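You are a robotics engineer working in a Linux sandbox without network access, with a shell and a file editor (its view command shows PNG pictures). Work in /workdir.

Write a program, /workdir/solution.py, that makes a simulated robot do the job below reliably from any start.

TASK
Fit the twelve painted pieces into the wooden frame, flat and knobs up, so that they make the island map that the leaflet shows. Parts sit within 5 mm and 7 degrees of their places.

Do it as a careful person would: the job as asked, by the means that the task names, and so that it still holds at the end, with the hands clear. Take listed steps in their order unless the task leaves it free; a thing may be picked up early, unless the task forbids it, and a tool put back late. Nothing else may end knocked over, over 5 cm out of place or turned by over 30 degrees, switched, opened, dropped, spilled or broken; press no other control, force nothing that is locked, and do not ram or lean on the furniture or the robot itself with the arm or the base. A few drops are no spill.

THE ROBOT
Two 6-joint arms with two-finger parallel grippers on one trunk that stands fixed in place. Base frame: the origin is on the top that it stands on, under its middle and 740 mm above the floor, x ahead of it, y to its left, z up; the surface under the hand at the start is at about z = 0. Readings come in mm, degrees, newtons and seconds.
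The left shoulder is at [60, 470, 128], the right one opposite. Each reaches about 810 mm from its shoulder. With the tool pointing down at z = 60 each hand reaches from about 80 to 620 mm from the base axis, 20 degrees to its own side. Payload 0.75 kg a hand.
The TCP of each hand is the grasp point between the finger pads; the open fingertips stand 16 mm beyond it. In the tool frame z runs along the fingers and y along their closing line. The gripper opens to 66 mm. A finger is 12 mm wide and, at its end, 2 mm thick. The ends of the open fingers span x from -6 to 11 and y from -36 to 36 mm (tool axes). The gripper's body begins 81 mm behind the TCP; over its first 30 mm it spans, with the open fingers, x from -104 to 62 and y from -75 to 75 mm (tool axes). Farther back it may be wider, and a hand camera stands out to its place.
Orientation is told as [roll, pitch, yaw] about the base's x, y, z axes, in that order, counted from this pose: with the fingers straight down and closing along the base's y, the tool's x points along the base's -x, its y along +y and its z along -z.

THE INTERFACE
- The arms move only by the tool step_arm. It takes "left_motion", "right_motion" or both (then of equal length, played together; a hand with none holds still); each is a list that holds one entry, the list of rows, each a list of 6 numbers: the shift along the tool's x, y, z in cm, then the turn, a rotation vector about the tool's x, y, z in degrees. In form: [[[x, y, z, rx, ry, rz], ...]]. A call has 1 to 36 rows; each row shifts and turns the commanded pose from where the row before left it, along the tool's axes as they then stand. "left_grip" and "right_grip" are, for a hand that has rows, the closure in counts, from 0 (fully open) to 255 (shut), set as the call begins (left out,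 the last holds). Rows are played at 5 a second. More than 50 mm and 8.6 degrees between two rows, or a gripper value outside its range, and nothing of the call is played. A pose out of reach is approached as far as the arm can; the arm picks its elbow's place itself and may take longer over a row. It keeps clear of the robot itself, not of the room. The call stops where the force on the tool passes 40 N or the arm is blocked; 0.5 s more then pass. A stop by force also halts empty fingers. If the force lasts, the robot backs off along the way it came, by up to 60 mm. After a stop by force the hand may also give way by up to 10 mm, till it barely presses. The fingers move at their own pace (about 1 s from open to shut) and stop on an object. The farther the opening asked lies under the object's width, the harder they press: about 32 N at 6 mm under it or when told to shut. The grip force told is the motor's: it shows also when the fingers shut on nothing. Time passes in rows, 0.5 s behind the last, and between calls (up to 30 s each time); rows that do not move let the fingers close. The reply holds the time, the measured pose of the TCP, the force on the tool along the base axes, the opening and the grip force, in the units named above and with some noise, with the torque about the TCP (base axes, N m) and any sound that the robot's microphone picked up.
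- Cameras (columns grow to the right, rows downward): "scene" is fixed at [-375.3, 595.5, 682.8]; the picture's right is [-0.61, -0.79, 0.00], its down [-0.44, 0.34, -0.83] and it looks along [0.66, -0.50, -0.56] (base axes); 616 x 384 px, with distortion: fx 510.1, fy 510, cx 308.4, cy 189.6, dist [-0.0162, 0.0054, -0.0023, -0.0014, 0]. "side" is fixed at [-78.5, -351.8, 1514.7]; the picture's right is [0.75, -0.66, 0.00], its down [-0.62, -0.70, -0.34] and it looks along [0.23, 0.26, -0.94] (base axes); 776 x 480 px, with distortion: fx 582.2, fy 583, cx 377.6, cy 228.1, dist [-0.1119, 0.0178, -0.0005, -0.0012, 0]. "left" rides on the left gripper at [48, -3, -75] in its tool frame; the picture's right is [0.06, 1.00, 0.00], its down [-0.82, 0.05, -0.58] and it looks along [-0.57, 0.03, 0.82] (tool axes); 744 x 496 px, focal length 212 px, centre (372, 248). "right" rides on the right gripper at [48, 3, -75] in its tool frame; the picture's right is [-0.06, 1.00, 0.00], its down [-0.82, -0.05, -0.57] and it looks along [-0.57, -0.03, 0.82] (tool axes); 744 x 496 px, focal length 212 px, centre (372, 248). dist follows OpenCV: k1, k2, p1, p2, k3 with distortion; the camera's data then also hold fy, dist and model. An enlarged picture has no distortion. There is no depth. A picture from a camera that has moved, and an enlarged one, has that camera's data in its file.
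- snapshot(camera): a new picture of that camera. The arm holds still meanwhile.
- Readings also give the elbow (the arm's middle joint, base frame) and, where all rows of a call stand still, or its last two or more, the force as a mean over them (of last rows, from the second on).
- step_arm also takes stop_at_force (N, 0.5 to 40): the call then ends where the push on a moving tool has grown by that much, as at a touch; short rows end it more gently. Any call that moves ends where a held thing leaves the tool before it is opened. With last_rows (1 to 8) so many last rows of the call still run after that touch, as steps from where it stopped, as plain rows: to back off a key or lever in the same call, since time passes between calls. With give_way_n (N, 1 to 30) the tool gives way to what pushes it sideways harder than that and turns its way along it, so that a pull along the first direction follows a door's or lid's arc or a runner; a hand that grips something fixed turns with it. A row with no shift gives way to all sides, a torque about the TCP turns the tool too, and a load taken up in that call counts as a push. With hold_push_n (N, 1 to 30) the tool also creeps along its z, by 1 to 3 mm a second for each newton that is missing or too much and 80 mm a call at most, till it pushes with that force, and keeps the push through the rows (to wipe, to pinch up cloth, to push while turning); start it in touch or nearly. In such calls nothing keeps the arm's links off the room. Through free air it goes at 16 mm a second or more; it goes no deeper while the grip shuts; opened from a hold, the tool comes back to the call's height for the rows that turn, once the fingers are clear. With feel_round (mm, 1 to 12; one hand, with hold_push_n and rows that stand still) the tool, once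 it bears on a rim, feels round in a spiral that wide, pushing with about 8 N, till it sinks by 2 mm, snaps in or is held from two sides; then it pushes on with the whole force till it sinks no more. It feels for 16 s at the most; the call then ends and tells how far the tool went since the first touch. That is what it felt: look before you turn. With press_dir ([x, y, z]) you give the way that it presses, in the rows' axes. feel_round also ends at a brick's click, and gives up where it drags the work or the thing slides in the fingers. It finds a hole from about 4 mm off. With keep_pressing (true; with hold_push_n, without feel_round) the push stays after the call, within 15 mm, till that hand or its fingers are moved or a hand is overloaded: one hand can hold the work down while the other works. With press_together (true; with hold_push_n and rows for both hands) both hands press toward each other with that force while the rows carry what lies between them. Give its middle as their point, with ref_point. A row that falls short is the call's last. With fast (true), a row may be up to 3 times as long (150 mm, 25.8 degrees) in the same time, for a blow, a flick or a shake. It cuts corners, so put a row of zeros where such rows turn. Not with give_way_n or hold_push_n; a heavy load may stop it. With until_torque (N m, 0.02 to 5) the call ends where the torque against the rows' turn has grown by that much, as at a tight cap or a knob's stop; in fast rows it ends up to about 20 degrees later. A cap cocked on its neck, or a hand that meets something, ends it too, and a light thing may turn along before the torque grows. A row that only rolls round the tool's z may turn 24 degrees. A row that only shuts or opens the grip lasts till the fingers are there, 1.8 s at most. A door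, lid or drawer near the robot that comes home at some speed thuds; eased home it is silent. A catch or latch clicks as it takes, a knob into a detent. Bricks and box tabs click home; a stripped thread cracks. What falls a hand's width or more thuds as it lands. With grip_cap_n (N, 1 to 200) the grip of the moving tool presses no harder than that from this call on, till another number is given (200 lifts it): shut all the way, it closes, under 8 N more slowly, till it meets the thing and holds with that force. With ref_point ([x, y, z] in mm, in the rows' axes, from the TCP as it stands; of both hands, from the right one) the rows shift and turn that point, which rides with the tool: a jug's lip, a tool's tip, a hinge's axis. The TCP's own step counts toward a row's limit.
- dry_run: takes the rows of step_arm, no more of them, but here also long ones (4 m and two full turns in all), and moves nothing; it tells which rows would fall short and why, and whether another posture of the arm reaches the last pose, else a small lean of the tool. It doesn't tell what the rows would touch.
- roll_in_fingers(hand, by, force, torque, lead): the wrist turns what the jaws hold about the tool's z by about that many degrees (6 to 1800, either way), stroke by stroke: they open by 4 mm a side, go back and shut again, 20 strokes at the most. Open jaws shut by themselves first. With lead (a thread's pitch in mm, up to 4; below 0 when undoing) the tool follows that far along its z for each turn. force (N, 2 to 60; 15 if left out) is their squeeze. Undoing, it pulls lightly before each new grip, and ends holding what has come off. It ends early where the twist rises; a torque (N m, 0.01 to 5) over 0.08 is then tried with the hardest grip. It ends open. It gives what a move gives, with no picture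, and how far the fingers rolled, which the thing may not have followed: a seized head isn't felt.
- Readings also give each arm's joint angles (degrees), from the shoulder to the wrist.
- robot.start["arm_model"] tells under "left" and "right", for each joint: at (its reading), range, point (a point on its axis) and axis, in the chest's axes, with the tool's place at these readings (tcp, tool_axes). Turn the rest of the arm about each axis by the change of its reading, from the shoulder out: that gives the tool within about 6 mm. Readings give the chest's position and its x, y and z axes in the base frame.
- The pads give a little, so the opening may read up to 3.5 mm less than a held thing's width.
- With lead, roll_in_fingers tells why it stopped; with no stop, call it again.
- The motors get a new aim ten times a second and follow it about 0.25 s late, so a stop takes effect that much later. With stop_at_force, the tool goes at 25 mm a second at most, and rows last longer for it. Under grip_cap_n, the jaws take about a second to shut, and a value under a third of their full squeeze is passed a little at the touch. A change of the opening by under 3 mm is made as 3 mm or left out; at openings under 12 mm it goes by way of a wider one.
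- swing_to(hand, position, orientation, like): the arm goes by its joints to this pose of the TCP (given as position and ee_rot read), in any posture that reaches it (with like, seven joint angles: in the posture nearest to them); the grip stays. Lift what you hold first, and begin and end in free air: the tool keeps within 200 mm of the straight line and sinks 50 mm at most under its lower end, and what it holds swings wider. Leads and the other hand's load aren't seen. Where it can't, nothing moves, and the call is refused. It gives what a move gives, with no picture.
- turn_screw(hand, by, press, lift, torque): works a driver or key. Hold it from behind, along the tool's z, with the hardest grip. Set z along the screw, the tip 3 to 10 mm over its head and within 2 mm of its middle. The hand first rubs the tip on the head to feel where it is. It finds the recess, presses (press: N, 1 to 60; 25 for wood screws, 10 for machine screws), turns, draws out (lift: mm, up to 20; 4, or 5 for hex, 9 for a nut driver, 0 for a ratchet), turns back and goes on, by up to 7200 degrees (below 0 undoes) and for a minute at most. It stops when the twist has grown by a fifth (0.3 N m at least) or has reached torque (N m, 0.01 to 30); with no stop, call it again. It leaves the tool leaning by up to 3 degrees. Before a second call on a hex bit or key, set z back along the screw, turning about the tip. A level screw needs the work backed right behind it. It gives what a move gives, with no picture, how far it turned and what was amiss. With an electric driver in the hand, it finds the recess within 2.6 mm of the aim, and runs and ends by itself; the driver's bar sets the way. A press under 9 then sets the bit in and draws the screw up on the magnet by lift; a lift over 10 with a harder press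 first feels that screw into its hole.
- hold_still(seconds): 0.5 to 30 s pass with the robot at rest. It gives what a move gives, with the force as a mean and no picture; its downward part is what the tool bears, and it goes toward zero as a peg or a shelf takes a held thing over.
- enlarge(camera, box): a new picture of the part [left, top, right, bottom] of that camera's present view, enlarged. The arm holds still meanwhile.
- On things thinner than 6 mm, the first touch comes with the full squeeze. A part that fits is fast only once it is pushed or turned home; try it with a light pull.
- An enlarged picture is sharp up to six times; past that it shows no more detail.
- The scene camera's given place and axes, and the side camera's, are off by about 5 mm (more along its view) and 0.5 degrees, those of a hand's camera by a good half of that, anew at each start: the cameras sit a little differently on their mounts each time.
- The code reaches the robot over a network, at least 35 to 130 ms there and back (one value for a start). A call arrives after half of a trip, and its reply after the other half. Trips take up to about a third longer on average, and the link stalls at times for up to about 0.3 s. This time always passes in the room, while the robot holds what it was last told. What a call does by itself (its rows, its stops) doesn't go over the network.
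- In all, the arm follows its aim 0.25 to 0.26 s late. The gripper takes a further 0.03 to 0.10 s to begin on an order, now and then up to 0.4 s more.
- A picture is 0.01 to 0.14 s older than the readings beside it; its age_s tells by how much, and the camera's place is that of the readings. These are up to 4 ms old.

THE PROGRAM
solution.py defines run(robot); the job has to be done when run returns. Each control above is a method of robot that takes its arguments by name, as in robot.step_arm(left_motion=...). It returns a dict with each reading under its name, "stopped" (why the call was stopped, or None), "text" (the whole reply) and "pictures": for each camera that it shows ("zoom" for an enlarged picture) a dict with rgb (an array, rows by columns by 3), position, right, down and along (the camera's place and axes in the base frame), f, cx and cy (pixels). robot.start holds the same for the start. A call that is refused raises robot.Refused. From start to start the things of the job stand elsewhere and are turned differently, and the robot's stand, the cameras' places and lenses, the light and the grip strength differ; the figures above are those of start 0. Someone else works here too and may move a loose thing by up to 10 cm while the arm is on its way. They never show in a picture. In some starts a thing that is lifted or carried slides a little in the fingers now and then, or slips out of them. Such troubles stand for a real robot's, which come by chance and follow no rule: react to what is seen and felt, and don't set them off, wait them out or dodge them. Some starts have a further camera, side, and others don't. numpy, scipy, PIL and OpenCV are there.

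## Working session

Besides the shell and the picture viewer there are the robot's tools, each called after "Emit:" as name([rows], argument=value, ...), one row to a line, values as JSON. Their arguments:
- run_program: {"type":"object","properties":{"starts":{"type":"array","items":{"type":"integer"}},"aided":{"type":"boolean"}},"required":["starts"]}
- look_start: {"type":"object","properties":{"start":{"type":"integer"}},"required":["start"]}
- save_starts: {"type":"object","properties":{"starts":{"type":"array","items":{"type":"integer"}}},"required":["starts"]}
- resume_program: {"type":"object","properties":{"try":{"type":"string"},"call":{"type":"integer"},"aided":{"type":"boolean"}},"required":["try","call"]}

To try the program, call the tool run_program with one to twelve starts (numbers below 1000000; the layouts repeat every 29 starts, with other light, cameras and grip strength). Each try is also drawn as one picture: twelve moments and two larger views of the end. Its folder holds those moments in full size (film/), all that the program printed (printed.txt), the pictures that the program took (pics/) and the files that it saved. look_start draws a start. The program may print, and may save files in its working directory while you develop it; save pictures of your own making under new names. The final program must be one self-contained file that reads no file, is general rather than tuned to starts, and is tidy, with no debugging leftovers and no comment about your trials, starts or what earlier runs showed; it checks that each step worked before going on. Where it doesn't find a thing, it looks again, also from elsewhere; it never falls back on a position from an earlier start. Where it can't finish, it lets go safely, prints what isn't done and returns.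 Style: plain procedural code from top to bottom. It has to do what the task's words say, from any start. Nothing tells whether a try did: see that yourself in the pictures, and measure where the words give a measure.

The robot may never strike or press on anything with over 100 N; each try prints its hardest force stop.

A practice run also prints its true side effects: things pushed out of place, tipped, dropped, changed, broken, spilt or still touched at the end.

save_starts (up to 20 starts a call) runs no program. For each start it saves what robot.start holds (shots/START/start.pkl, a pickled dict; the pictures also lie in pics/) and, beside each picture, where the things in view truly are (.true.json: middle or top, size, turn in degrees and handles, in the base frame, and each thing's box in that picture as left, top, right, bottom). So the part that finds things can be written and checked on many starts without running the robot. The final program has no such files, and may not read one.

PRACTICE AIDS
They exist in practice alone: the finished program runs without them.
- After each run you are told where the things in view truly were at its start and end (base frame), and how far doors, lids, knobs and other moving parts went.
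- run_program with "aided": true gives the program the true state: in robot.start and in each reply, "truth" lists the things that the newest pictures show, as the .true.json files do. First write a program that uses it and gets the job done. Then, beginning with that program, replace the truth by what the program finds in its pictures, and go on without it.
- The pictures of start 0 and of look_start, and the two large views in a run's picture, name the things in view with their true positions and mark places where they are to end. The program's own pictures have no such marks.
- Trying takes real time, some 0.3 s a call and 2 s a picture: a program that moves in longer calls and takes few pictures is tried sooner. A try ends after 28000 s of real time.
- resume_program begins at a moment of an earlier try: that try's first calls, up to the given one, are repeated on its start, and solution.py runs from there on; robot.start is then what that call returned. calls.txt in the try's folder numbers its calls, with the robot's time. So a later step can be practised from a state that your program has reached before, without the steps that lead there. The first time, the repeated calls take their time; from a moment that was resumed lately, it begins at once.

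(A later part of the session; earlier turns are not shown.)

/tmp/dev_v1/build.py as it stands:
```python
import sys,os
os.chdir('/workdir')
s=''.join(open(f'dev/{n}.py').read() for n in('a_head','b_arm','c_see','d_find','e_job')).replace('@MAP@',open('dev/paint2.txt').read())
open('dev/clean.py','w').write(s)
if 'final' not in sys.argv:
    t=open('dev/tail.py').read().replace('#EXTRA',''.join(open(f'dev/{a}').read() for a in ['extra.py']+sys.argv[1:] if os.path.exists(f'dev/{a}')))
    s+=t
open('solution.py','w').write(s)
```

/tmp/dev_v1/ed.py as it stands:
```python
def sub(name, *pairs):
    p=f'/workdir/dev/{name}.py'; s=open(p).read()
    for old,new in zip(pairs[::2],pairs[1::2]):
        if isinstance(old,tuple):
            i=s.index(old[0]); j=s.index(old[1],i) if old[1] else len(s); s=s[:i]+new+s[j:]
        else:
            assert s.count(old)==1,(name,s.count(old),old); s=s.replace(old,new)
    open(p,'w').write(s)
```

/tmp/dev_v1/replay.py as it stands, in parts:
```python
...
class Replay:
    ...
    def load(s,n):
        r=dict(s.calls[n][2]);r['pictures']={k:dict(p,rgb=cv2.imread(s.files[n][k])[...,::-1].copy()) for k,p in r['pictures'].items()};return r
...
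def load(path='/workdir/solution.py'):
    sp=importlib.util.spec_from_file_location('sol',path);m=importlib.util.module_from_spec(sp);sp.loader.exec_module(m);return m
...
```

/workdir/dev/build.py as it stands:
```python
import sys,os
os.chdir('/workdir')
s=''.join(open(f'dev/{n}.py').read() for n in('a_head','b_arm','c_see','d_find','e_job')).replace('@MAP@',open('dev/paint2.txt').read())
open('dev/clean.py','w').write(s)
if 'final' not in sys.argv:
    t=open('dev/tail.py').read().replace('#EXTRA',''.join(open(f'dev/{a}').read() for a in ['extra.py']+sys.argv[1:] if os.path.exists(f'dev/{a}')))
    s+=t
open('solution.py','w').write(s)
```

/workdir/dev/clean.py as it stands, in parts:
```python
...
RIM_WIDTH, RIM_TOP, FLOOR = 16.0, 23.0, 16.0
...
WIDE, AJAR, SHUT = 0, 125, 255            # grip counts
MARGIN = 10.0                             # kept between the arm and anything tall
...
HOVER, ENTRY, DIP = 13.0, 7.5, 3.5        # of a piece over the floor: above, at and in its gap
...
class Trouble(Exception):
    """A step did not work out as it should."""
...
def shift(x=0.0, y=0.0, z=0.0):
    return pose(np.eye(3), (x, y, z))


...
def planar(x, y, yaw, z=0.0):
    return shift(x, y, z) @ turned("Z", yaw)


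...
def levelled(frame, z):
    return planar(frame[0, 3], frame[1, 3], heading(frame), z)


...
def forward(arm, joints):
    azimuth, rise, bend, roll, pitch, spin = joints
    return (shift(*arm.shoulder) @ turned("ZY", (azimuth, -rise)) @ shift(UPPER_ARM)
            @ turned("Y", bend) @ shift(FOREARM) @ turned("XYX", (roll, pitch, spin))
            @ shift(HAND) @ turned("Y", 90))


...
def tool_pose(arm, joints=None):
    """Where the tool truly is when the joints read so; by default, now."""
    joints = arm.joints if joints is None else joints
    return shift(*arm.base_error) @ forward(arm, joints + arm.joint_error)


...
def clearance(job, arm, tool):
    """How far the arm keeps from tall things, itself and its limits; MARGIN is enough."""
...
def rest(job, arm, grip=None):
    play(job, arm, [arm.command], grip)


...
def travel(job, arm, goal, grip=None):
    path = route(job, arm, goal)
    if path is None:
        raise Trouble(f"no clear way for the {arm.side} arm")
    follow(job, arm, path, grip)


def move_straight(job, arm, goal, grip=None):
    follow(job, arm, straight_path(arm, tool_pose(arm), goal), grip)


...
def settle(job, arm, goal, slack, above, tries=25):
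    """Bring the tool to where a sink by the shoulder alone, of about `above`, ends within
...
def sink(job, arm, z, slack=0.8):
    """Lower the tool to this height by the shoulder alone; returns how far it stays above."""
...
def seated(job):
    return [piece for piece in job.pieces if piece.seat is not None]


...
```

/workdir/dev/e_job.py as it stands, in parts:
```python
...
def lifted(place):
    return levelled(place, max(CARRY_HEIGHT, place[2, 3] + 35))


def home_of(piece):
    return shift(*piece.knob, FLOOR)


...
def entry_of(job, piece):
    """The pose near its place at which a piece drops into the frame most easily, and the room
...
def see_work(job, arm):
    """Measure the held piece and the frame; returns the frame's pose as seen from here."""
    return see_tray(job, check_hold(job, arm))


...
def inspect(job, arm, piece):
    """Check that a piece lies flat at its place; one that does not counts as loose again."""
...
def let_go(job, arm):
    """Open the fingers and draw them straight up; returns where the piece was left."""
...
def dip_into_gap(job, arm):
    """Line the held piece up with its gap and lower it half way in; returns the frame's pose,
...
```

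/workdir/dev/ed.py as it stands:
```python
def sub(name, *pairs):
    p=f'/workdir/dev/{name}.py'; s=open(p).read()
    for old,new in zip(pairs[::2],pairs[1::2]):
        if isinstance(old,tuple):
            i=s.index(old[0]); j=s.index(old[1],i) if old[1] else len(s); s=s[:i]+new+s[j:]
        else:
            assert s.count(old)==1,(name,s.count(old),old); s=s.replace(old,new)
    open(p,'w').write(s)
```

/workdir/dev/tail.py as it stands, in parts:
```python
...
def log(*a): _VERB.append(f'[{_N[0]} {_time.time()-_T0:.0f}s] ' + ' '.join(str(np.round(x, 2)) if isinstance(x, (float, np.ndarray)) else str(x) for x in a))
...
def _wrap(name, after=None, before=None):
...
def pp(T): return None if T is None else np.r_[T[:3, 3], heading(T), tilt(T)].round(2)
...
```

Emit:
run_program(starts=[8,9,10,11,12,14,15,16,18,19])

```text
start 8: the program ran to its end; ended at 939 s after 1079 calls; force stops 0; side effects: none; picture: runs/020_start8/film.png
truly, at the start (base frame, mm): map piece middle [393.0, -431.0, 14.0], turned 123.0 degrees; map piece middle [208.0, 373.0, 14.0], turned -161.0 degrees; map piece middle [224.0, -408.0, 14.0], turned -80.0 degrees; map piece middle [341.0, 197.0, 14.0], turned 3.0 degrees; map piece middle [470.0, -311.0, 14.0], turned -48.0 degrees; map piece middle [319.0, 401.0, 14.0], turned -1.0 degrees; map piece middle [202.0, 189.0, 14.0], turned 154.0 degrees; map piece middle [528.0, -441.0, 14.0], turned -85.0 degrees; map piece middle [175.0, -290.0, 14.0], turned 69.0 degrees; map piece middle [532.0, 452.0, 14.0], turned 67.0 degrees; map piece middle [524.0, 303.0, 14.0], turned -122.0 degrees; map piece middle [282.0, -215.0, 14.0], turned 140.0 degrees; puzzle frame middle [357.0, -10.0, 12.0], turned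 -90.0 degrees; map puzzle leaflet middle [602.0, -36.0, 133.0], turned -84.0 degrees
truly, at the end (base frame, mm): map piece middle [413.0, 70.0, 30.0], turned -90.0 degrees; map piece middle [408.0, 21.0, 30.0], turned -90.0 degrees; map piece middle [414.0, -30.0, 30.0], turned -90.0 degrees; map piece middle [409.0, -89.0, 30.0], turned -90.0 degrees; map piece middle [359.0, 72.0, 30.0], turned -90.0 degrees; map piece middle [352.0, 16.0, 30.0], turned -90.0 degrees; map piece middle [373.0, -44.0, 30.0], turned -90.0 degrees; map piece middle [352.0, -92.0, 30.0], turned -90.0 degrees; map piece middle [305.0, 66.0, 30.0], turned -90.0 degrees; map piece middle [301.0, 5.0, 30.0], turned -90.0 degrees; map piece middle [311.0, -40.0, 30.0], turned -90.0 degrees; map piece middle [300.0, -87.0, 30.0], turned -90.0 degrees; model tree middle [277.0, 788.0, 22.0], turned -90.0 degrees; model tree middle [337.0, 788.0, 22.0], turned -90.0 degrees; model tree middle [397.0, 788.0, 22.0], turned -90.0 degrees; model tree middle [457.0, 788.0, 22.0], turned -90.0 degrees
Trouble: piece 1 of row 1 is not held by its knob
Trouble: piece 2 of row 1 does not lie flat at its place
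All twelve pieces lie in place.

start 9: the program ran to its end; ended at 869 s after 964 calls; force stops 0; side effects: none; picture: runs/020_start9/film.png
truly, at the start (base frame, mm): map piece middle [382.0, -395.0, 14.0], turned -51.0 degrees; map piece middle [113.0, 270.0, 14.0], turned -154.0 degrees; map piece middle [101.0, -341.0, 14.0], turned 104.0 degrees; map piece middle [456.0, 181.0, 14.0], turned -155.0 degrees; map piece middle [118.0, -128.0, 14.0], turned -60.0 degrees; map piece middle [379.0, 405.0, 14.0], turned -152.0 degrees; map piece middle [247.0, 170.0, 14.0], turned -28.0 degrees; map piece middle [521.0, -476.0, 14.0], turned 77.0 degrees; map piece middle [332.0, -278.0, 14.0], turned 166.0 degrees; map piece middle [544.0, 385.0, 14.0], turned -116.0 degrees; map piece middle [371.0, 299.0, 14.0], turned -99.0 degrees; map piece middle [238.0, -414.0, 14.0], turned -61.0 degrees; puzzle frame middle [357.0, -60.0, 12.0], turned -90.0 degrees; map puzzle leaflet middle [601.0, -95.0, 133.0], turned -95.0 degrees
truly, at the end (base frame, mm): map piece middle [414.0, 22.0, 30.0], turned -90.0 degrees; map piece middle [409.0, -26.0, 30.0], turned -90.0 degrees; map piece middle [415.0, -78.0, 30.0], turned -90.0 degrees; map piece middle [410.0, -135.0, 30.0], turned -90.0 degrees; map piece middle [359.0, 24.0, 30.0], turned -90.0 degrees; map piece middle [352.0, -31.0, 30.0], turned -90.0 degrees; map piece middle [373.0, -91.0, 30.0], turned -90.0 degrees; map piece middle [353.0, -141.0, 30.0], turned -90.0 degrees; map piece middle [307.0, 17.0, 30.0], turned -90.0 degrees; map piece middle [302.0, -43.0, 30.0], turned -90.0 degrees; map piece middle [313.0, -87.0, 30.0], turned -89.0 degrees; map piece middle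 [302.0, -136.0, 30.0], turned -90.0 degrees; model tree middle [337.0, 738.0, 22.0], turned -90.0 degrees; model tree middle [277.0, 738.0, 22.0], turned -90.0 degrees; model tree middle [397.0, 738.0, 22.0], turned -90.0 degrees; model tree middle [457.0, 738.0, 22.0], turned -90.0 degrees
All twelve pieces lie in place.

start 10: the program ran to its end; ended at 889 s after 1010 calls; force stops 0; side effects: none; picture: runs/020_start10/film.png
truly, at the start (base frame, mm): map piece middle [462.0, -201.0, 14.0], turned -47.0 degrees; map piece middle [79.0, 266.0, 14.0], turned -7.0 degrees; map piece middle [357.0, -326.0, 14.0], turned -119.0 degrees; map piece middle [597.0, 275.0, 14.0], turned -25.0 degrees; map piece middle [190.0, -206.0, 14.0], turned -92.0 degrees; map piece middle [414.0, 235.0, 14.0], turned 16.0 degrees; map piece middle [147.0, 96.0, 14.0], turned 115.0 degrees; map piece middle [517.0, -314.0, 14.0], turned 27.0 degrees; map piece middle [363.0, -219.0, 14.0], turned -87.0 degrees; map piece middle [490.0, 337.0, 14.0], turned 49.0 degrees; map piece middle [341.0, 347.0, 14.0], turned 170.0 degrees; map piece middle [484.0, -405.0, 14.0], turned -166.0 degrees; puzzle frame middle [357.0, -10.0, 12.0], turned -90.0 degrees; map puzzle leaflet middle [622.0, -31.0, 133.0], turned -89.0 degrees
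truly, at the end (base frame, mm): map piece middle [413.0, 71.0, 30.0], turned -90.0 degrees; map piece middle [408.0, 23.0, 30.0], turned -90.0 degrees; map piece middle [414.0, -28.0, 30.0], turned -90.0 degrees; map piece middle [409.0, -87.0, 30.0], turned -90.0 degrees; map piece middle [358.0, 73.0, 30.0], turned -90.0 degrees; map piece middle [351.0, 18.0, 30.0], turned -90.0 degrees; map piece middle [373.0, -42.0, 30.0], turned -90.0 degrees; map piece middle [352.0, -92.0, 30.0], turned -90.0 degrees; map piece middle [305.0, 66.0, 30.0], turned -90.0 degrees; map piece middle [301.0, 5.0, 30.0], turned -90.0 degrees; map piece middle [312.0, -42.0, 30.0], turned -90.0 degrees; map piece middle [300.0, -87.0, 30.0], turned -90.0 degrees; model tree middle [277.0, 788.0, 22.0], turned -90.0 degrees; model tree middle [337.0, 788.0, 22.0], turned -90.0 degrees; model tree middle [397.0, 788.0, 22.0], turned -90.0 degrees; model tree middle [457.0, 788.0, 22.0], turned -90.0 degrees
All twelve pieces lie in place.

start 11: the program ran to its end; ended at 895 s after 1008 calls; force stops 0; side effects: none; picture: runs/020_start11/film.png
truly, at the start (base frame, mm): map piece middle [365.0, -297.0, 14.0], turned -36.0 degrees; map piece middle [251.0, 210.0, 14.0], turned -79.0 degrees; map piece middle [301.0, -533.0, 14.0], turned 64.0 degrees; map piece middle [279.0, 358.0, 14.0], turned 155.0 degrees; map piece middle [496.0, -351.0, 14.0], turned -54.0 degrees; map piece middle [110.0, 336.0, 14.0], turned 117.0 degrees; map piece middle [395.0, 285.0, 14.0], turned -60.0 degrees; map piece middle [401.0, -511.0, 14.0], turned -139.0 degrees; map piece middle [225.0, -318.0, 14.0], turned -98.0 degrees; map piece middle [133.0, 92.0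, 14.0], turned 65.0 degrees; map piece middle [351.0, 172.0, 14.0], turned 80.0 degrees; map piece middle [137.0, -312.0, 14.0], turned -170.0 degrees; puzzle frame middle [307.0, -60.0, 12.0], turned -90.0 degrees; map puzzle leaflet middle [569.0, -63.0, 133.0], turned -89.0 degrees
truly, at the end (base frame, mm): map piece middle [364.0, 23.0, 30.0], turned -90.0 degrees; map piece middle [358.0, -26.0, 30.0], turned -90.0 degrees; map piece middle [364.0, -77.0, 30.0], turned -90.0 degrees; map piece middle [359.0, -135.0, 30.0], turned -90.0 degrees; map piece middle [308.0, 24.0, 30.0], turned -90.0 degrees; map piece middle [302.0, -31.0, 30.0], turned -90.0 degrees; map piece middle [323.0, -91.0, 30.0], turned -90.0 degrees; map piece middle [302.0, -139.0, 30.0], turned -90.0 degrees; map piece middle [256.0, 18.0, 30.0], turned -90.0 degrees; map piece middle [251.0, -42.0, 30.0], turned -90.0 degrees; map piece middle [261.0, -89.0, 30.0], turned -90.0 degrees; map piece middle [250.0, -135.0, 30.0], turned -90.0 degrees; model tree middle [287.0, 738.0, 22.0], turned -90.0 degrees; model tree middle [407.0, 738.0, 22.0], turned -90.0 degrees; model tree middle [227.0, 738.0, 22.0], turned -90.0 degrees; castle tower middle [317.0, 800.0, 21.0], turned -90.0 degrees
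Trouble: piece 2 of row 1 does not lie flat at its place
All twelve pieces lie in place.

start 12: the program ran to its end; ended at 863 s after 946 calls; force stops 0; side effects: none; picture: runs/020_start12/film.png
truly, at the start (base frame, mm): map piece middle [215.0, -145.0, 14.0], turned 150.0 degrees; map piece middle [233.0, 564.0, 14.0], turned 113.0 degrees; map piece middle [222.0, -389.0, 14.0], turned 11.0 degrees; map piece middle [346.0, 235.0, 14.0], turned 23.0 degrees; map piece middle [80.0, -122.0, 14.0], turned 109.0 degrees; map piece middle [56.0, 332.0, 14.0], turned 146.0 degrees; map piece middle [121.0, 181.0, 14.0], turned -13.0 degrees; map piece middle [517.0, -257.0, 14.0], turned 32.0 degrees; map piece middle [391.0, -397.0, 14.0], turned 119.0 degrees; map piece middle [473.0, 484.0, 14.0], turned 3.0 degrees; map piece middle [312.0, 422.0, 14.0], turned 77.0 degrees; map piece middle [168.0, -278.0, 14.0], turned -136.0 degrees
truly, at the end (base frame, mm): map piece middle [363.0, 121.0, 30.0], turned -90.0 degrees; map piece middle [358.0, 72.0, 30.0], turned -90.0 degrees; map piece middle [364.0, 20.0, 30.0], turned -90.0 degrees; map piece middle [358.0, -37.0, 30.0], turned -90.0 degrees; map piece middle [307.0, 123.0, 30.0], turned -90.0 degrees; map piece middle [301.0, 67.0, 30.0], turned -90.0 degrees; map piece middle [323.0, 7.0, 30.0], turned -90.0 degrees; map piece middle [301.0, -42.0, 30.0], turned -90.0 degrees; map piece middle [257.0, 116.0, 30.0], turned -90.0 degrees; map piece middle [251.0, 56.0, 30.0], turned -90.0 degrees; map piece middle [260.0, 10.0, 30.0], turned -90.0 degrees; map piece middle [249.0, -37.0, 30.0], turned -90.0 degrees; model tree middle [287.0, 838.0, 22.0], turned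 -90.0 degrees; model tree middle [347.0, 838.0, 22.0], turned -90.0 degrees; map puzzle leaflet middle [538.0, 86.0, 133.0], turned -86.0 degrees; model tree middle [227.0, 838.0, 22.0], turned -90.0 degrees
All twelve pieces lie in place.

start 14: the program ran to its end; ended at 873 s after 945 calls; force stops 0; side effects: none; picture: runs/020_start14/film.png
truly, at the start (base frame, mm): map piece middle [367.0, -251.0, 14.0], turned 71.0 degrees; map piece middle [172.0, 182.0, 14.0], turned -3.0 degrees; map piece middle [438.0, -336.0, 14.0], turned -8.0 degrees; map piece middle [416.0, 210.0, 14.0], turned -11.0 degrees; map piece middle [138.0, -243.0, 14.0], turned -120.0 degrees; map piece middle [293.0, 517.0, 14.0], turned -123.0 degrees; map piece middle [198.0, 290.0, 14.0], turned -78.0 degrees; map piece middle [402.0, -430.0, 14.0], turned -72.0 degrees; map piece middle [192.0, -90.0, 14.0], turned -150.0 degrees; map piece middle [480.0, 432.0, 14.0], turned -161.0 degrees; map piece middle [325.0, 267.0, 14.0], turned 0.0 degrees; map piece middle [208.0, -422.0, 14.0], turned 157.0 degrees; puzzle frame middle [357.0, -10.0, 12.0], turned -90.0 degrees; map puzzle leaflet middle [623.0, 42.0, 133.0], turned -92.0 degrees
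truly, at the end (base frame, mm): map piece middle [413.0, 70.0, 30.0], turned -90.0 degrees; map piece middle [408.0, 21.0, 30.0], turned -90.0 degrees; map piece middle [414.0, -30.0, 30.0], turned -90.0 degrees; map piece middle [408.0, -88.0, 30.0], turned -90.0 degrees; map piece middle [358.0, 71.0, 30.0], turned -90.0 degrees; map piece middle [351.0, 16.0, 30.0], turned -90.0 degrees; map piece middle [373.0, -43.0, 30.0], turned -90.0 degrees; map piece middle [352.0, -92.0, 30.0], turned -90.0 degrees; map piece middle [306.0, 66.0, 30.0], turned -90.0 degrees; map piece middle [301.0, 5.0, 30.0], turned -90.0 degrees; map piece middle [311.0, -41.0, 30.0], turned -90.0 degrees; map piece middle [299.0, -87.0, 30.0], turned -90.0 degrees; model tree middle [337.0, 788.0, 22.0], turned -90.0 degrees; model tree middle [277.0, 788.0, 22.0], turned -90.0 degrees
All twelve pieces lie in place.

start 15: the program ran to its end; ended at 807 s after 953 calls; force stops 0; side effects: none; picture: runs/020_start15/film.png
truly, at the start (base frame, mm): map piece middle [503.0, -360.0, 14.0], turned 162.0 degrees; map piece middle [372.0, 307.0, 14.0], turned -34.0 degrees; map piece middle [341.0, -593.0, 14.0], turned 136.0 degrees; map piece middle [363.0, 146.0, 14.0], turned 60.0 degrees; map piece middle [328.0, -364.0, 14.0], turned -175.0 degrees; map piece middle [383.0, 411.0, 14.0], turned -51.0 degrees; map piece middle [234.0, 127.0, 14.0], turned 30.0 degrees; map piece middle [600.0, -413.0, 14.0], turned 81.0 degrees; map piece middle [425.0, -249.0, 14.0], turned -95.0 degrees; map piece middle [153.0, 246.0, 14.0], turned 111.0 degrees; map piece middle [570.0, 323.0, 14.0], turned -129.0 degrees; map piece middle [204.0, -241.0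, 14.0], turned 0.0 degrees; puzzle frame middle [357.0, -60.0, 12.0], turned -90.0 degrees; map puzzle leaflet middle [628.0, -37.0, 133.0], turned -91.0 degrees
truly, at the end (base frame, mm): map piece middle [415.0, 23.0, 30.0], turned -90.0 degrees; map piece middle [409.0, -26.0, 30.0], turned -90.0 degrees; map piece middle [415.0, -77.0, 30.0], turned -90.0 degrees; map piece middle [409.0, -135.0, 30.0], turned -90.0 degrees; map piece middle [360.0, 24.0, 30.0], turned -90.0 degrees; map piece middle [352.0, -30.0, 30.0], turned -90.0 degrees; map piece middle [374.0, -90.0, 30.0], turned -90.0 degrees; map piece middle [353.0, -139.0, 30.0], turned -90.0 degrees; map piece middle [307.0, 18.0, 30.0], turned -90.0 degrees; map piece middle [302.0, -42.0, 30.0], turned -91.0 degrees; map piece middle [311.0, -88.0, 30.0], turned -91.0 degrees; map piece middle [300.0, -135.0, 30.0], turned -90.0 degrees; model tree middle [277.0, 738.0, 22.0], turned -90.0 degrees; model tree middle [337.0, 738.0, 22.0], turned -90.0 degrees; model tree middle [397.0, 738.0, 22.0], turned -90.0 degrees; model tree middle [457.0, 738.0, 22.0], turned -90.0 degrees
Trouble: piece 1 of row 2 is not held by its knob
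All twelve pieces lie in place.

start 16: the program ran to its end; ended at 832 s after 941 calls; force stops 0; side effects: none; picture: runs/020_start16/film.png
truly, at the start (base frame, mm): map piece middle [235.0, -255.0, 14.0], turned 20.0 degrees; map piece middle [340.0, 321.0, 14.0], turned 152.0 degrees; map piece middle [248.0, -490.0, 14.0], turned 131.0 degrees; map piece middle [345.0, 150.0, 14.0], turned -7.0 degrees; map piece middle [356.0, -363.0, 14.0], turned -113.0 degrees; map piece middle [107.0, 338.0, 14.0], turned -163.0 degrees; map piece middle [206.0, 191.0, 14.0], turned -72.0 degrees; map piece middle [570.0, -350.0, 14.0], turned 159.0 degrees; map piece middle [264.0, -367.0, 14.0], turned -11.0 degrees; map piece middle [234.0, 410.0, 14.0], turned 18.0 degrees; map piece middle [571.0, 265.0, 14.0], turned 4.0 degrees; map piece middle [322.0, -264.0, 14.0], turned -66.0 degrees; puzzle frame middle [307.0, -60.0, 12.0], turned -90.0 degrees; map puzzle leaflet middle [576.0, -60.0, 133.0], turned -90.0 degrees
truly, at the end (base frame, mm): map piece middle [364.0, 23.0, 30.0], turned -90.0 degrees; map piece middle [359.0, -26.0, 30.0], turned -90.0 degrees; map piece middle [365.0, -77.0, 30.0], turned -90.0 degrees; map piece middle [360.0, -137.0, 30.0], turned -90.0 degrees; map piece middle [308.0, 24.0, 30.0], turned -90.0 degrees; map piece middle [302.0, -31.0, 30.0], turned -90.0 degrees; map piece middle [324.0, -91.0, 30.0], turned -90.0 degrees; map piece middle [303.0, -139.0, 30.0], turned -90.0 degrees; map piece middle [257.0, 18.0, 30.0], turned -90.0 degrees; map piece middle [252.0, -43.0, 30.0], turned -90.0 degrees; map piece middle [262.0, -89.0, 30.0], turned -90.0 degrees; map piece middle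 [251.0, -136.0, 30.0], turned -90.0 degrees; model tree middle [287.0, 738.0, 22.0], turned -90.0 degrees; model tree middle [347.0, 738.0, 22.0], turned -90.0 degrees; model tree middle [227.0, 738.0, 22.0], turned -90.0 degrees; model tree middle [407.0, 738.0, 22.0], turned -90.0 degrees
All twelve pieces lie in place.

start 18: the program ran to its end; ended at 922 s after 1021 calls; force stops 0; side effects: none; picture: runs/020_start18/film.png
truly, at the start (base frame, mm): map piece middle [470.0, -324.0, 14.0], turned 176.0 degrees; map piece middle [309.0, 208.0, 14.0], turned -44.0 degrees; map piece middle [570.0, -406.0, 14.0], turned 45.0 degrees; map piece middle [435.0, 186.0, 14.0], turned -109.0 degrees; map piece middle [324.0, -390.0, 14.0], turned 82.0 degrees; map piece middle [278.0, 314.0, 14.0], turned -164.0 degrees; map piece middle [127.0, 196.0, 14.0], turned 82.0 degrees; map piece middle [146.0, -267.0, 14.0], turned -25.0 degrees; map piece middle [394.0, -219.0, 14.0], turned -84.0 degrees; map piece middle [282.0, 412.0, 14.0], turned 25.0 degrees; map piece middle [537.0, 283.0, 14.0], turned 6.0 degrees; map piece middle [125.0, -57.0, 14.0], turned -24.0 degrees; puzzle frame middle [357.0, -10.0, 12.0], turned -90.0 degrees; map puzzle leaflet middle [594.0, -18.0, 133.0], turned -92.0 degrees
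truly, at the end (base frame, mm): map piece middle [413.0, 71.0, 30.0], turned -90.0 degrees; map piece middle [408.0, 23.0, 30.0], turned -90.0 degrees; map piece middle [414.0, -28.0, 30.0], turned -90.0 degrees; map piece middle [409.0, -85.0, 30.0], turned -90.0 degrees; map piece middle [358.0, 73.0, 30.0], turned -90.0 degrees; map piece middle [351.0, 18.0, 30.0], turned -90.0 degrees; map piece middle [372.0, -41.0, 30.0], turned -90.0 degrees; map piece middle [352.0, -91.0, 30.0], turned -90.0 degrees; map piece middle [306.0, 66.0, 30.0], turned -90.0 degrees; map piece middle [301.0, 6.0, 30.0], turned -90.0 degrees; map piece middle [311.0, -39.0, 30.0], turned -90.0 degrees; map piece middle [300.0, -87.0, 30.0], turned -90.0 degrees; model tree middle [337.0, 788.0, 22.0], turned -90.0 degrees; model tree middle [277.0, 788.0, 22.0], turned -90.0 degrees; model tree middle [397.0, 788.0, 22.0], turned -90.0 degrees; model tree middle [457.0, 788.0, 22.0], turned -90.0 degrees
All twelve pieces lie in place.

start 19: the program ran to its end; ended at 786 s after 901 calls; force stops 0; side effects: none; picture: runs/020_start19/film.png
truly, at the start (base frame, mm): map piece middle [156.0, -197.0, 14.0], turned -120.0 degrees; map piece middle [296.0, 255.0, 14.0], turned 168.0 degrees; map piece middle [316.0, -542.0, 14.0], turned 86.0 degrees; map piece middle [298.0, 128.0, 14.0], turned 17.0 degrees; map piece middle [425.0, -495.0, 14.0], turned 39.0 degrees; map piece middle [271.0, 342.0, 14.0], turned -178.0 degrees; map piece middle [119.0, 75.0, 14.0], turned -83.0 degrees; map piece middle [216.0, -439.0, 14.0], turned -44.0 degrees; map piece middle [318.0, -408.0, 14.0], turned -150.0 degrees; map piece middle [382.0, 354.0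, 14.0], turned -86.0 degrees; map piece middle [477.0, 190.0, 14.0], turned -132.0 degrees; map piece middle [149.0, -101.0, 14.0], turned -72.0 degrees; puzzle frame middle [307.0, -60.0, 12.0], turned -90.0 degrees; map puzzle leaflet middle [536.0, -88.0, 133.0], turned -91.0 degrees
truly, at the end (base frame, mm): map piece middle [364.0, 23.0, 30.0], turned -90.0 degrees; map piece middle [358.0, -26.0, 30.0], turned -90.0 degrees; map piece middle [364.0, -77.0, 30.0], turned -90.0 degrees; map piece middle [359.0, -137.0, 30.0], turned -90.0 degrees; map piece middle [308.0, 24.0, 30.0], turned -90.0 degrees; map piece middle [302.0, -31.0, 30.0], turned -90.0 degrees; map piece middle [324.0, -90.0, 30.0], turned -90.0 degrees; map piece middle [302.0, -139.0, 30.0], turned -90.0 degrees; map piece middle [258.0, 18.0, 30.0], turned -91.0 degrees; map piece middle [252.0, -43.0, 30.0], turned -90.0 degrees; map piece middle [261.0, -89.0, 30.0], turned -90.0 degrees; map piece middle [250.0, -134.0, 30.0], turned -90.0 degrees; model tree middle [287.0, 738.0, 22.0], turned -90.0 degrees; model tree middle [347.0, 738.0, 22.0], turned -90.0 degrees; model tree middle [227.0, 738.0, 22.0], turned -90.0 degrees; model tree middle [407.0, 738.0, 22.0], turned -90.0 degrees
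All twelve pieces lie in place.
```

```bash
cd /workdir && cat > dev/brief.py <<'EOF'
import sys,re,numpy as np
def nums(s): return [float(x) for x in re.findall(r'-?\d+\.?\d*',s)]
for d in sys.argv[1:]:
    L=open(d+'/verbose.txt').read().split('\n');rooms=[];ev=[];room=None;cur=None;zs=[];gaps=[];F=[]
    for l in L:
        t=l.split('] ',1)[-1];n=l[1:].split(' ')[0]
        if t.startswith('=== plan'): cur=t.split()[2]
        elif t.startswith('entry'): room=nums(t)[-1]
        elif t.startswith('dipped'): rooms.append((room,cur,int(t.split()[1])))
        elif t.startswith('CAUGHT'): ev.append(f'{n}:p{cur} caught({room})')
        elif t.startswith('MOVED'): ev.append(f'{n}:{t[:8]}')
        elif t.startswith('TEXT'): ev.append(f'{n}:{t[:90]}')
        elif t.startswith('next_step TROUBLE'): ev.append(f'{n}:p{cur} {t[-28:]}')
        elif t.startswith('hold'): v=nums(t);zs.append(v[1:7])
        elif t.startswith('sink'): F.append(np.linalg.norm(nums(t)[-3:]))
    zs=np.array(zs)
    print(d[5:],'tight',sorted(rooms)[:2],'slow',max(r[2] for r in rooms),'holdmax',np.abs(zs).max(0).round(0).astype(int),'F',round(max(F)),ev)
EOF
python3 dev/brief.py runs/020*; for s in 8 11; do awk '/=== plan 1 /{f=1} f' runs/020_start$s/verbose.txt | grep -B9 -m1 "fit_in TROUBLE" | grep -v seats | cut -c1-140; done
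```

```text
020_start10 tight [(-0.65, '10', 63), (0.72, '8', 48)] slow 63 holdmax [2 0 3 1 1 1] F 14 []
020_start11 tight [(0.95, '10', 23), (1.12, '8', 22)] slow 27 holdmax [5 0 3 2 1 1] F 11 ['197:MOVED 1 ', '258:p1 es not lie flat at its place']
020_start12 tight [(0.41, '10', 106), (0.84, '8', 16)] slow 106 holdmax [2 0 2 1 1 1] F 8 []
020_start14 tight [(0.94, '10', 32), (1.11, '6', 34)] slow 34 holdmax [2 1 2 1 2 1] F 9 []
020_start15 tight [(0.73, '10', 26), (0.92, '8', 18)] slow 26 holdmax [2 0 3 1 1 1] F 11 ['402:p4 ow 2 is not held by its knob']
020_start16 tight [(0.22, '10', 18), (0.72, '8', 18)] slow 30 holdmax [1 1 2 1 2 1] F 10 []
020_start18 tight [(0.12, '8', 80), (0.87, '10', 34)] slow 80 holdmax [3 0 3 1 1 1] F 10 []
020_start19 tight [(0.69, '10', 38), (0.78, '9', 60)] slow 60 holdmax [2 0 2 1 1 1] F 13 ['145:MOVED 0 ']
020_start8 tight [(0.98, '10', 30), (1.27, '6', 12)] slow 30 holdmax [2 1 3 1 1 1] F 11 ['196:p0 ow 1 is not held by its knob', '317:p1 es not lie flat at its place']
020_start9 tight [(0.92, '8', 19), (0.94, '10', 17)] slow 19 holdmax [3 0 3 1 1 2] F 13 ['703:MOVED 9 ']
[301 288s] tray [358.51 -11.09   0.07 -89.93   0.05]
[301 288s] piece in tray [ 1.8  -0.62  3.95  0.3   0.54]
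[301 288s] dipped 18
[307 291s] settle False 6 0.35 [-2.75 -0.    0.   -0.62  0.17 -0.17] 6.04
[311 293s] sink 4 6.1 [-2.3, 2.8, 10.0]
[317 295s] tray [358.37  -9.96  -0.4  -90.07   0.24]
[317 295s]   fit_piece 1 (array([413.83,  19.86,  20.39, -89.1 ,   9.04]), 575, 1.0)
[317 295s] lies_home 1 False [2.21 6.94 5.06 0.96 9.27] packed [-1.2  0.9]
[317 295s] fit_in TROUBLE piece 2 of row 1 does not lie flat at its place
[242 256s] dipped 13
[248 259s] settle False 6 0.35 [-1.3   1.1   0.    0.21  0.15 -0.11] 5.2
[252 260s] sink 4 4.46 [-2.8, 3.9, 8.1]
[258 263s] tray [301.44 -58.88   0.29 -89.83   0.07]
[258 263s]   fit_piece 1 None
[258 264s]   fit_piece 1 None
[258 264s]   fit_piece 1 (array([354.59, -28.34,  20.24, -88.75,   8.62]), 557, 1.0)
[258 264s] fit_loose 1 [354.59 -28.34  20.24 -88.75   8.62]
[258 264s] fit_in TROUBLE piece 2 of row 1 does not lie flat at its place
```

```bash
cd /workdir && cat dev/joints.py | head -30; python3 dev/joints.py runs/020_start8 301 311; cat runs/020*/verbose.txt runs/019*/verbose.txt | grep -A2 "] dipped" | python3 -c "
import sys,re,numpy as np
def nums(s): return [float(x) for x in re.findall(r'-?\d+\.?\d*',s.split('] ',1)[1])]
L=sys.stdin.read().split('\n');H=[nums(l) for l in L if '] settle' in l];S=[nums(l) for l in L if '] sink' in l]
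H=np.array(H);S=np.array(S);print(len(H),'height dev',np.percentile(H[:,-1],(0,2,10,50,90,98,100)).round(1),'tries',np.bincount(H[:,0].astype(int)),'sink',np.sort(S[:,1])[-12:],np.percentile(S[:,1],(0,5,50)))
"
```

```text
import sys;sys.path.insert(0,'/workdir/dev')
from replay import *
m=load();globals().update({k:v for k,v in vars(m).items() if not k.startswith('_') and k not in('run',)})
def series(run):
    calls=pickle.load(open(run+'/calls.pkl','rb'))
    arms={s:make_arm(calls[0][2],s,g) for s,g in(('left',1),('right',-1))};out=[]
    for n,(name,kw,r) in enumerate(calls):
        if not isinstance(r,dict): continue
        if name=='swing_to':
            a=arms[kw['hand']];a.command=shift(*kw['position'])@turned('xyz',kw['orientation'])@downward(0);a.halted=False;take_reading(a,r)
        if name=='step_arm':
            for s,a in arms.items():
                if s+'_motion' in kw:
                    c0,q0=inverse(a,a.command),a.joints;rows=kw[s+'_motion'][0]
                    for row in rows:
                        cp=a.command;a.command=a.command@twist(np.array(row)*(10,10,10,1,1,1))
                    take_reading(a,r)
                    if r['stopped']: a.halted=True
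                    if not a.halted: out.append(SimpleNamespace(n=n,side=s,c0=c0,cp=inverse(a,cp),c=inverse(a,a.command),q0=q0,q=a.joints,rows=len(rows),force=r[s+'_force'],gap=a.gap,z=read_tool(r,s)[2,3],tool=read_tool(r,s),arm=a))
    return out
if __name__=='__main__':
    S=series(sys.argv[1])
    for s in S:
        if int(sys.argv[2])<=s.n<=int(sys.argv[3]): print(s.n,s.side[0],s.rows,'dc',' '.join(f'{x:5.2f}' for x in s.c-s.c0),'| dq',' '.join(f'{x:5.2f}' for x in s.q-s.q0),'| lead',' '.join(f'{x:5.2f}' for x in s.c-s.q),f'z {s.z:.1f}',s.force)
    print(s.q)
302 l 1 dc  0.53  1.18  0.64  0.09 -0.37  0.81 | dq  0.22  0.04  0.28 -0.09 -0.09  0.97 | lead  0.31  1.35 -0.47  0.16  0.14  0.02 z 45.5 [5.2, -6.9, 0.4]
303 l 1 dc  0.08  0.02 -0.31 -0.05 -0.04 -0.50 | dq  0.01  0.05  0.20 -0.08 -0.33 -0.35 | lead  0.38  1.32 -0.98  0.20  0.42 -0.13 z 45.1 [5.4, -8.0, -0.9]
304 l 1 dc  0.08  1.08  0.56 -0.04 -0.16  0.53 | dq  0.15  0.41  0.18 -0.14  0.20  0.47 | lead  0.31  1.99 -0.59  0.29  0.06 -0.08 z 48.1 [8.1, -9.8, -1.6]
305 l 1 dc  0.05 -0.74 -0.90 -0.07  0.10 -0.49 | dq  0.01  0.08  0.10 -0.02 -0.12 -0.27 | lead  0.35  1.16 -1.60  0.25  0.28 -0.29 z 48.4 [-2.0, 1.5, -2.0]
306 l 1 dc  0.02 -1.12 -0.05 -0.01 -0.06  0.19 | dq -0.02 -0.08 -0.14 -0.07 -0.02  0.00 | lead  0.39  0.13 -1.51  0.30  0.24 -0.11 z 48.4 [-9.4, 8.7, 0.4]
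307 l 1 dc  0.05  0.96 -0.02 -0.03 -0.01  0.00 | dq  0.20 -0.10 -0.99  0.27  0.55 -0.08 | lead  0.23  1.19 -0.54 -0.00 -0.32 -0.03 z 52.6 [-1.5, 2.3, -1.5]
308 l 1 dc -0.22 -1.69 -0.20  0.07  0.37  0.18 | dq -0.03 -0.34 -0.01 -0.02 -0.19  0.01 | lead  0.04 -0.16 -0.73  0.09  0.24  0.15 z 49.4 [-6.1, 7.9, 4.8]
309 l 1 dc -0.02 -0.22 -0.01 -0.01 -0.09  0.00 | dq -0.03 -0.13 -0.06 -0.03  0.07  0.09 | lead  0.06 -0.25 -0.68  0.10  0.07  0.06 z 48.4 [-7.7, 7.4, 5.3]
310 l 1 dc -0.01 -0.23 -0.03 -0.01  0.04  0.05 | dq -0.04 -0.14 -0.23  0.08  0.16 -0.07 | lead  0.08 -0.34 -0.48  0.01 -0.05  0.18 z 48.2 [-8.8, 9.2, 8.3]
311 l 1 dc -0.02 -0.32 -0.11  0.04  0.08 -0.03 | dq  0.03 -0.01 -0.00 -0.08 -0.08  0.05 | lead  0.03 -0.65 -0.60  0.13  0.11  0.09 z 48.2 [-2.3, 2.8, 10.0]
[  7.13  98.88 101.01  -0.21  87.96  -3.66]
222 height dev [-2.  -1.6 -0.9  0.6  2.5  3.3  6. ] tries [  2  15  17  11  19  19 139] sink [1.55 1.58 1.58 1.68 1.69 1.7  1.83 1.88 1.91 2.29 4.46 6.1 ] [-0.33   0.281  0.76 ]
```

```bash
cd /workdir && python3 - <<'EOF'
import pickle,re
for run,n in (('020_start8',196),('020_start15',402)):
    C=pickle.load(open(f'/workdir/runs/{run}/calls.pkl','rb'))
    for k in range(n-7,n):
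        c=C[k]
        if c[0]=='step_arm':
            s='left' if 'left_motion' in c[1] else 'right';print(k,c[1].get(s+'_grip'),c[2].get(s+'_position'),c[2].get(s+'_finger_gap'),c[2].get(s+'_force'),c[2]['stopped'])
    L=[l for l in open(f'/workdir/runs/{run}/verbose.txt') if 'fit_loose' in l and abs(int(l[1:].split()[0])-n-10)<35];print(''.join(L[:3]))
EOF
grep -B3 MOVED runs/020*/verbose.txt | grep -E "MOVED" | cut -c1-120; for s in 11 19 9; do grep -A28 MOVED runs/020_start$s/verbose.txt | grep -m2 -E "fit_loose|plan" | cut -c1-100; done; python3 dev/slides.py runs/020* | cut -c1-300 | head -20
```

```text
189 None [172.0, -19.5, 28.3] 33.9 [0.2, -1.2, 2.3] None
190 None [172.0, -19.4, 27.8] 33.9 [-0.1, -0.6, 2.8] None
191 None [172.3, -19.3, 27.6] 33.9 [-0.5, 0.2, 1.9] None
192 255 [172.3, -19.5, 27.2] 0.0 [-0.3, -1.9, 2.5] None
193 None [170.8, -17.4, 88.8] 0.0 [0.0, -0.6, -4.0] None
194 None [170.8, -17.4, 89.3] 0.0 [-0.5, -0.1, -3.7] None
[184 226s] fit_loose 0 [ 171.84  -20.55   -0.88 -150.63    0.06]
[208 239s] fit_loose 0 [ 206.72   36.35   -0.53 -149.55    0.05]
[216 244s] fit_loose 0 [ 206.93   36.93   -0.47 -149.55    0.09]

395 None [326.2, -370.2, 29.8] 34.0 [-0.1, -0.6, 2.7] None
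396 None [326.1, -370.2, 29.6] 34.0 [0.6, 0.7, 2.7] None
397 None [326.4, -370.0, 29.3] 34.0 [0.5, 0.9, 2.5] None
398 255 [326.1, -370.0, 28.8] 0.0 [-1.3, -1.6, 0.7] None
399 None [322.4, -367.3, 89.1] 0.0 [0.8, -0.3, -4.0] None
400 None [322.3, -367.2, 89.4] 0.0 [0.1, -0.5, -5.3] None
[389 348s] fit_loose 4 [ 332.67 -367.55    0.11 -175.48    0.05]
[432 370s] fit_loose 4 [ 265.11 -329.12    0.54 -171.3     0.04]
[438 374s] fit_loose 4 [ 265.01 -328.7     0.45 -171.32    0.03]

runs/020_start11/verbose.txt:[197 228s] MOVED 1 None
runs/020_start19/verbose.txt:[145 201s] MOVED 0 None
runs/020_start9/verbose.txt:[703 547s] MOVED 9 None
[202 231s] fit_loose 7 None
[207 235s] fit_loose 1 [155.9  256.94   0.48 -95.38   0.11]
[150 208s] fit_loose 0 [  90.23 -156.67    0.34 -120.4     0.  ]
[151 209s] === plan 0 right (156, 24) bend 67 None
[708 550s] fit_loose 9 [ 556.12  317.99   -1.27 -115.11    0.1 ]
[709 551s] === plan 9 left (24, 12) bend 57 None
runs/020_start10 []
runs/020_start11 ['p11 first [-4.5, 0.2, -0.7, 1.5, -0.9, 0.3]']
runs/020_start12 []
runs/020_start14 []
runs/020_start15 []
runs/020_start16 []
runs/020_start18 []
runs/020_start19 []
runs/020_start8 []
runs/020_start9 []
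```

```bash
cd /workdir && cat > /tmp/e5.py <<'EOF'
import sys;sys.path.insert(0,'/workdir/dev')
from ed import sub
sub('e_job',
('def fit_in','def free_hand'),
'''def slide_home(job, arm, tray):
    """Slide the dipped piece to its place and lower it; returns whether it came to the floor."""
    goal = tray @ shift(*arm.piece.packing) @ home_of(arm.piece) @ inv(arm.hold)
    extra_lead = arm.extra_lead
    settle(job, arm, goal, 0.35, above=tool_pose(arm)[2, 3] - goal[2, 3], tries=6)
    arm.extra_lead = extra_lead
    return sink(job, arm, goal[2, 3] - 0.5) < 3


def fit_in(job, arm):
    """Carry the held piece to the frame and leave it at its place."""
    piece = arm.piece
    travel(job, arm, lifted(job.frame @ home_of(piece)) @ inv(arm.hold))
    see_work(job, arm)
    for _ in range(4):
        over_gap = job.frame @ shift(z=HOVER + 3) @ entry_of(job, piece)[0]
        move_straight(job, arm, over_gap @ inv(arm.hold))
        tray = dip_into_gap(job, arm)
        if tray is not None and slide_home(job, arm, tray):
            break
    else:
        raise Trouble(f"{piece.name} does not go into its gap")
    piece.seat = levelled(inv(tray) @ let_go(job, arm), FLOOR)
    inspect(job, arm, piece)
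    if piece.seat is None:
        raise Trouble(f"{piece.name} does not lie flat at its place")


''')
EOF
python3 /tmp/e5.py; cat > dev/drop.py <<'EOF'
_rng = np.random.default_rng()
_DROPS = {1: 'table', 2: 'rim', 4: 'on', 6: 'on', 7: 'gap', 9: 'on', 10: 'gap'}
def _inject(job, arm):
    piece = arm.piece; kind = _DROPS.pop(piece.index, None)
    if kind is None: return
    if kind != 'table':
        for _ in range(200):
            if kind == 'rim': at = np.r_[_rng.uniform(-100, 100), -90 + _rng.uniform(-25, 25)]
            elif kind == 'gap': at = piece.knob + _rng.uniform(-15, 15, 2)
            else:
                s = seated(job); at = s[_rng.integers(len(s))].knob + _rng.uniform(-30, 30, 2)
            goal = lifted(job.frame @ planar(*at, _rng.uniform(-25, 25), FLOOR)) @ inv(arm.hold)
            if clearance(job, arm, goal) > MARGIN + 3: break
        travel(job, arm, goal)
    log('INJECT', piece.index, kind, pp(tool_pose(arm) @ arm.hold))
    rest(job, arm, 170); rest(job, arm, SHUT)
    arm.command, arm.halted = forward(arm, arm.joints), True
    raise Trouble('injected drop ' + kind)
_wrap('fit_in', before=_inject)
EOF
python3 dev/build.py drop.py
```

```text
(no output)
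```

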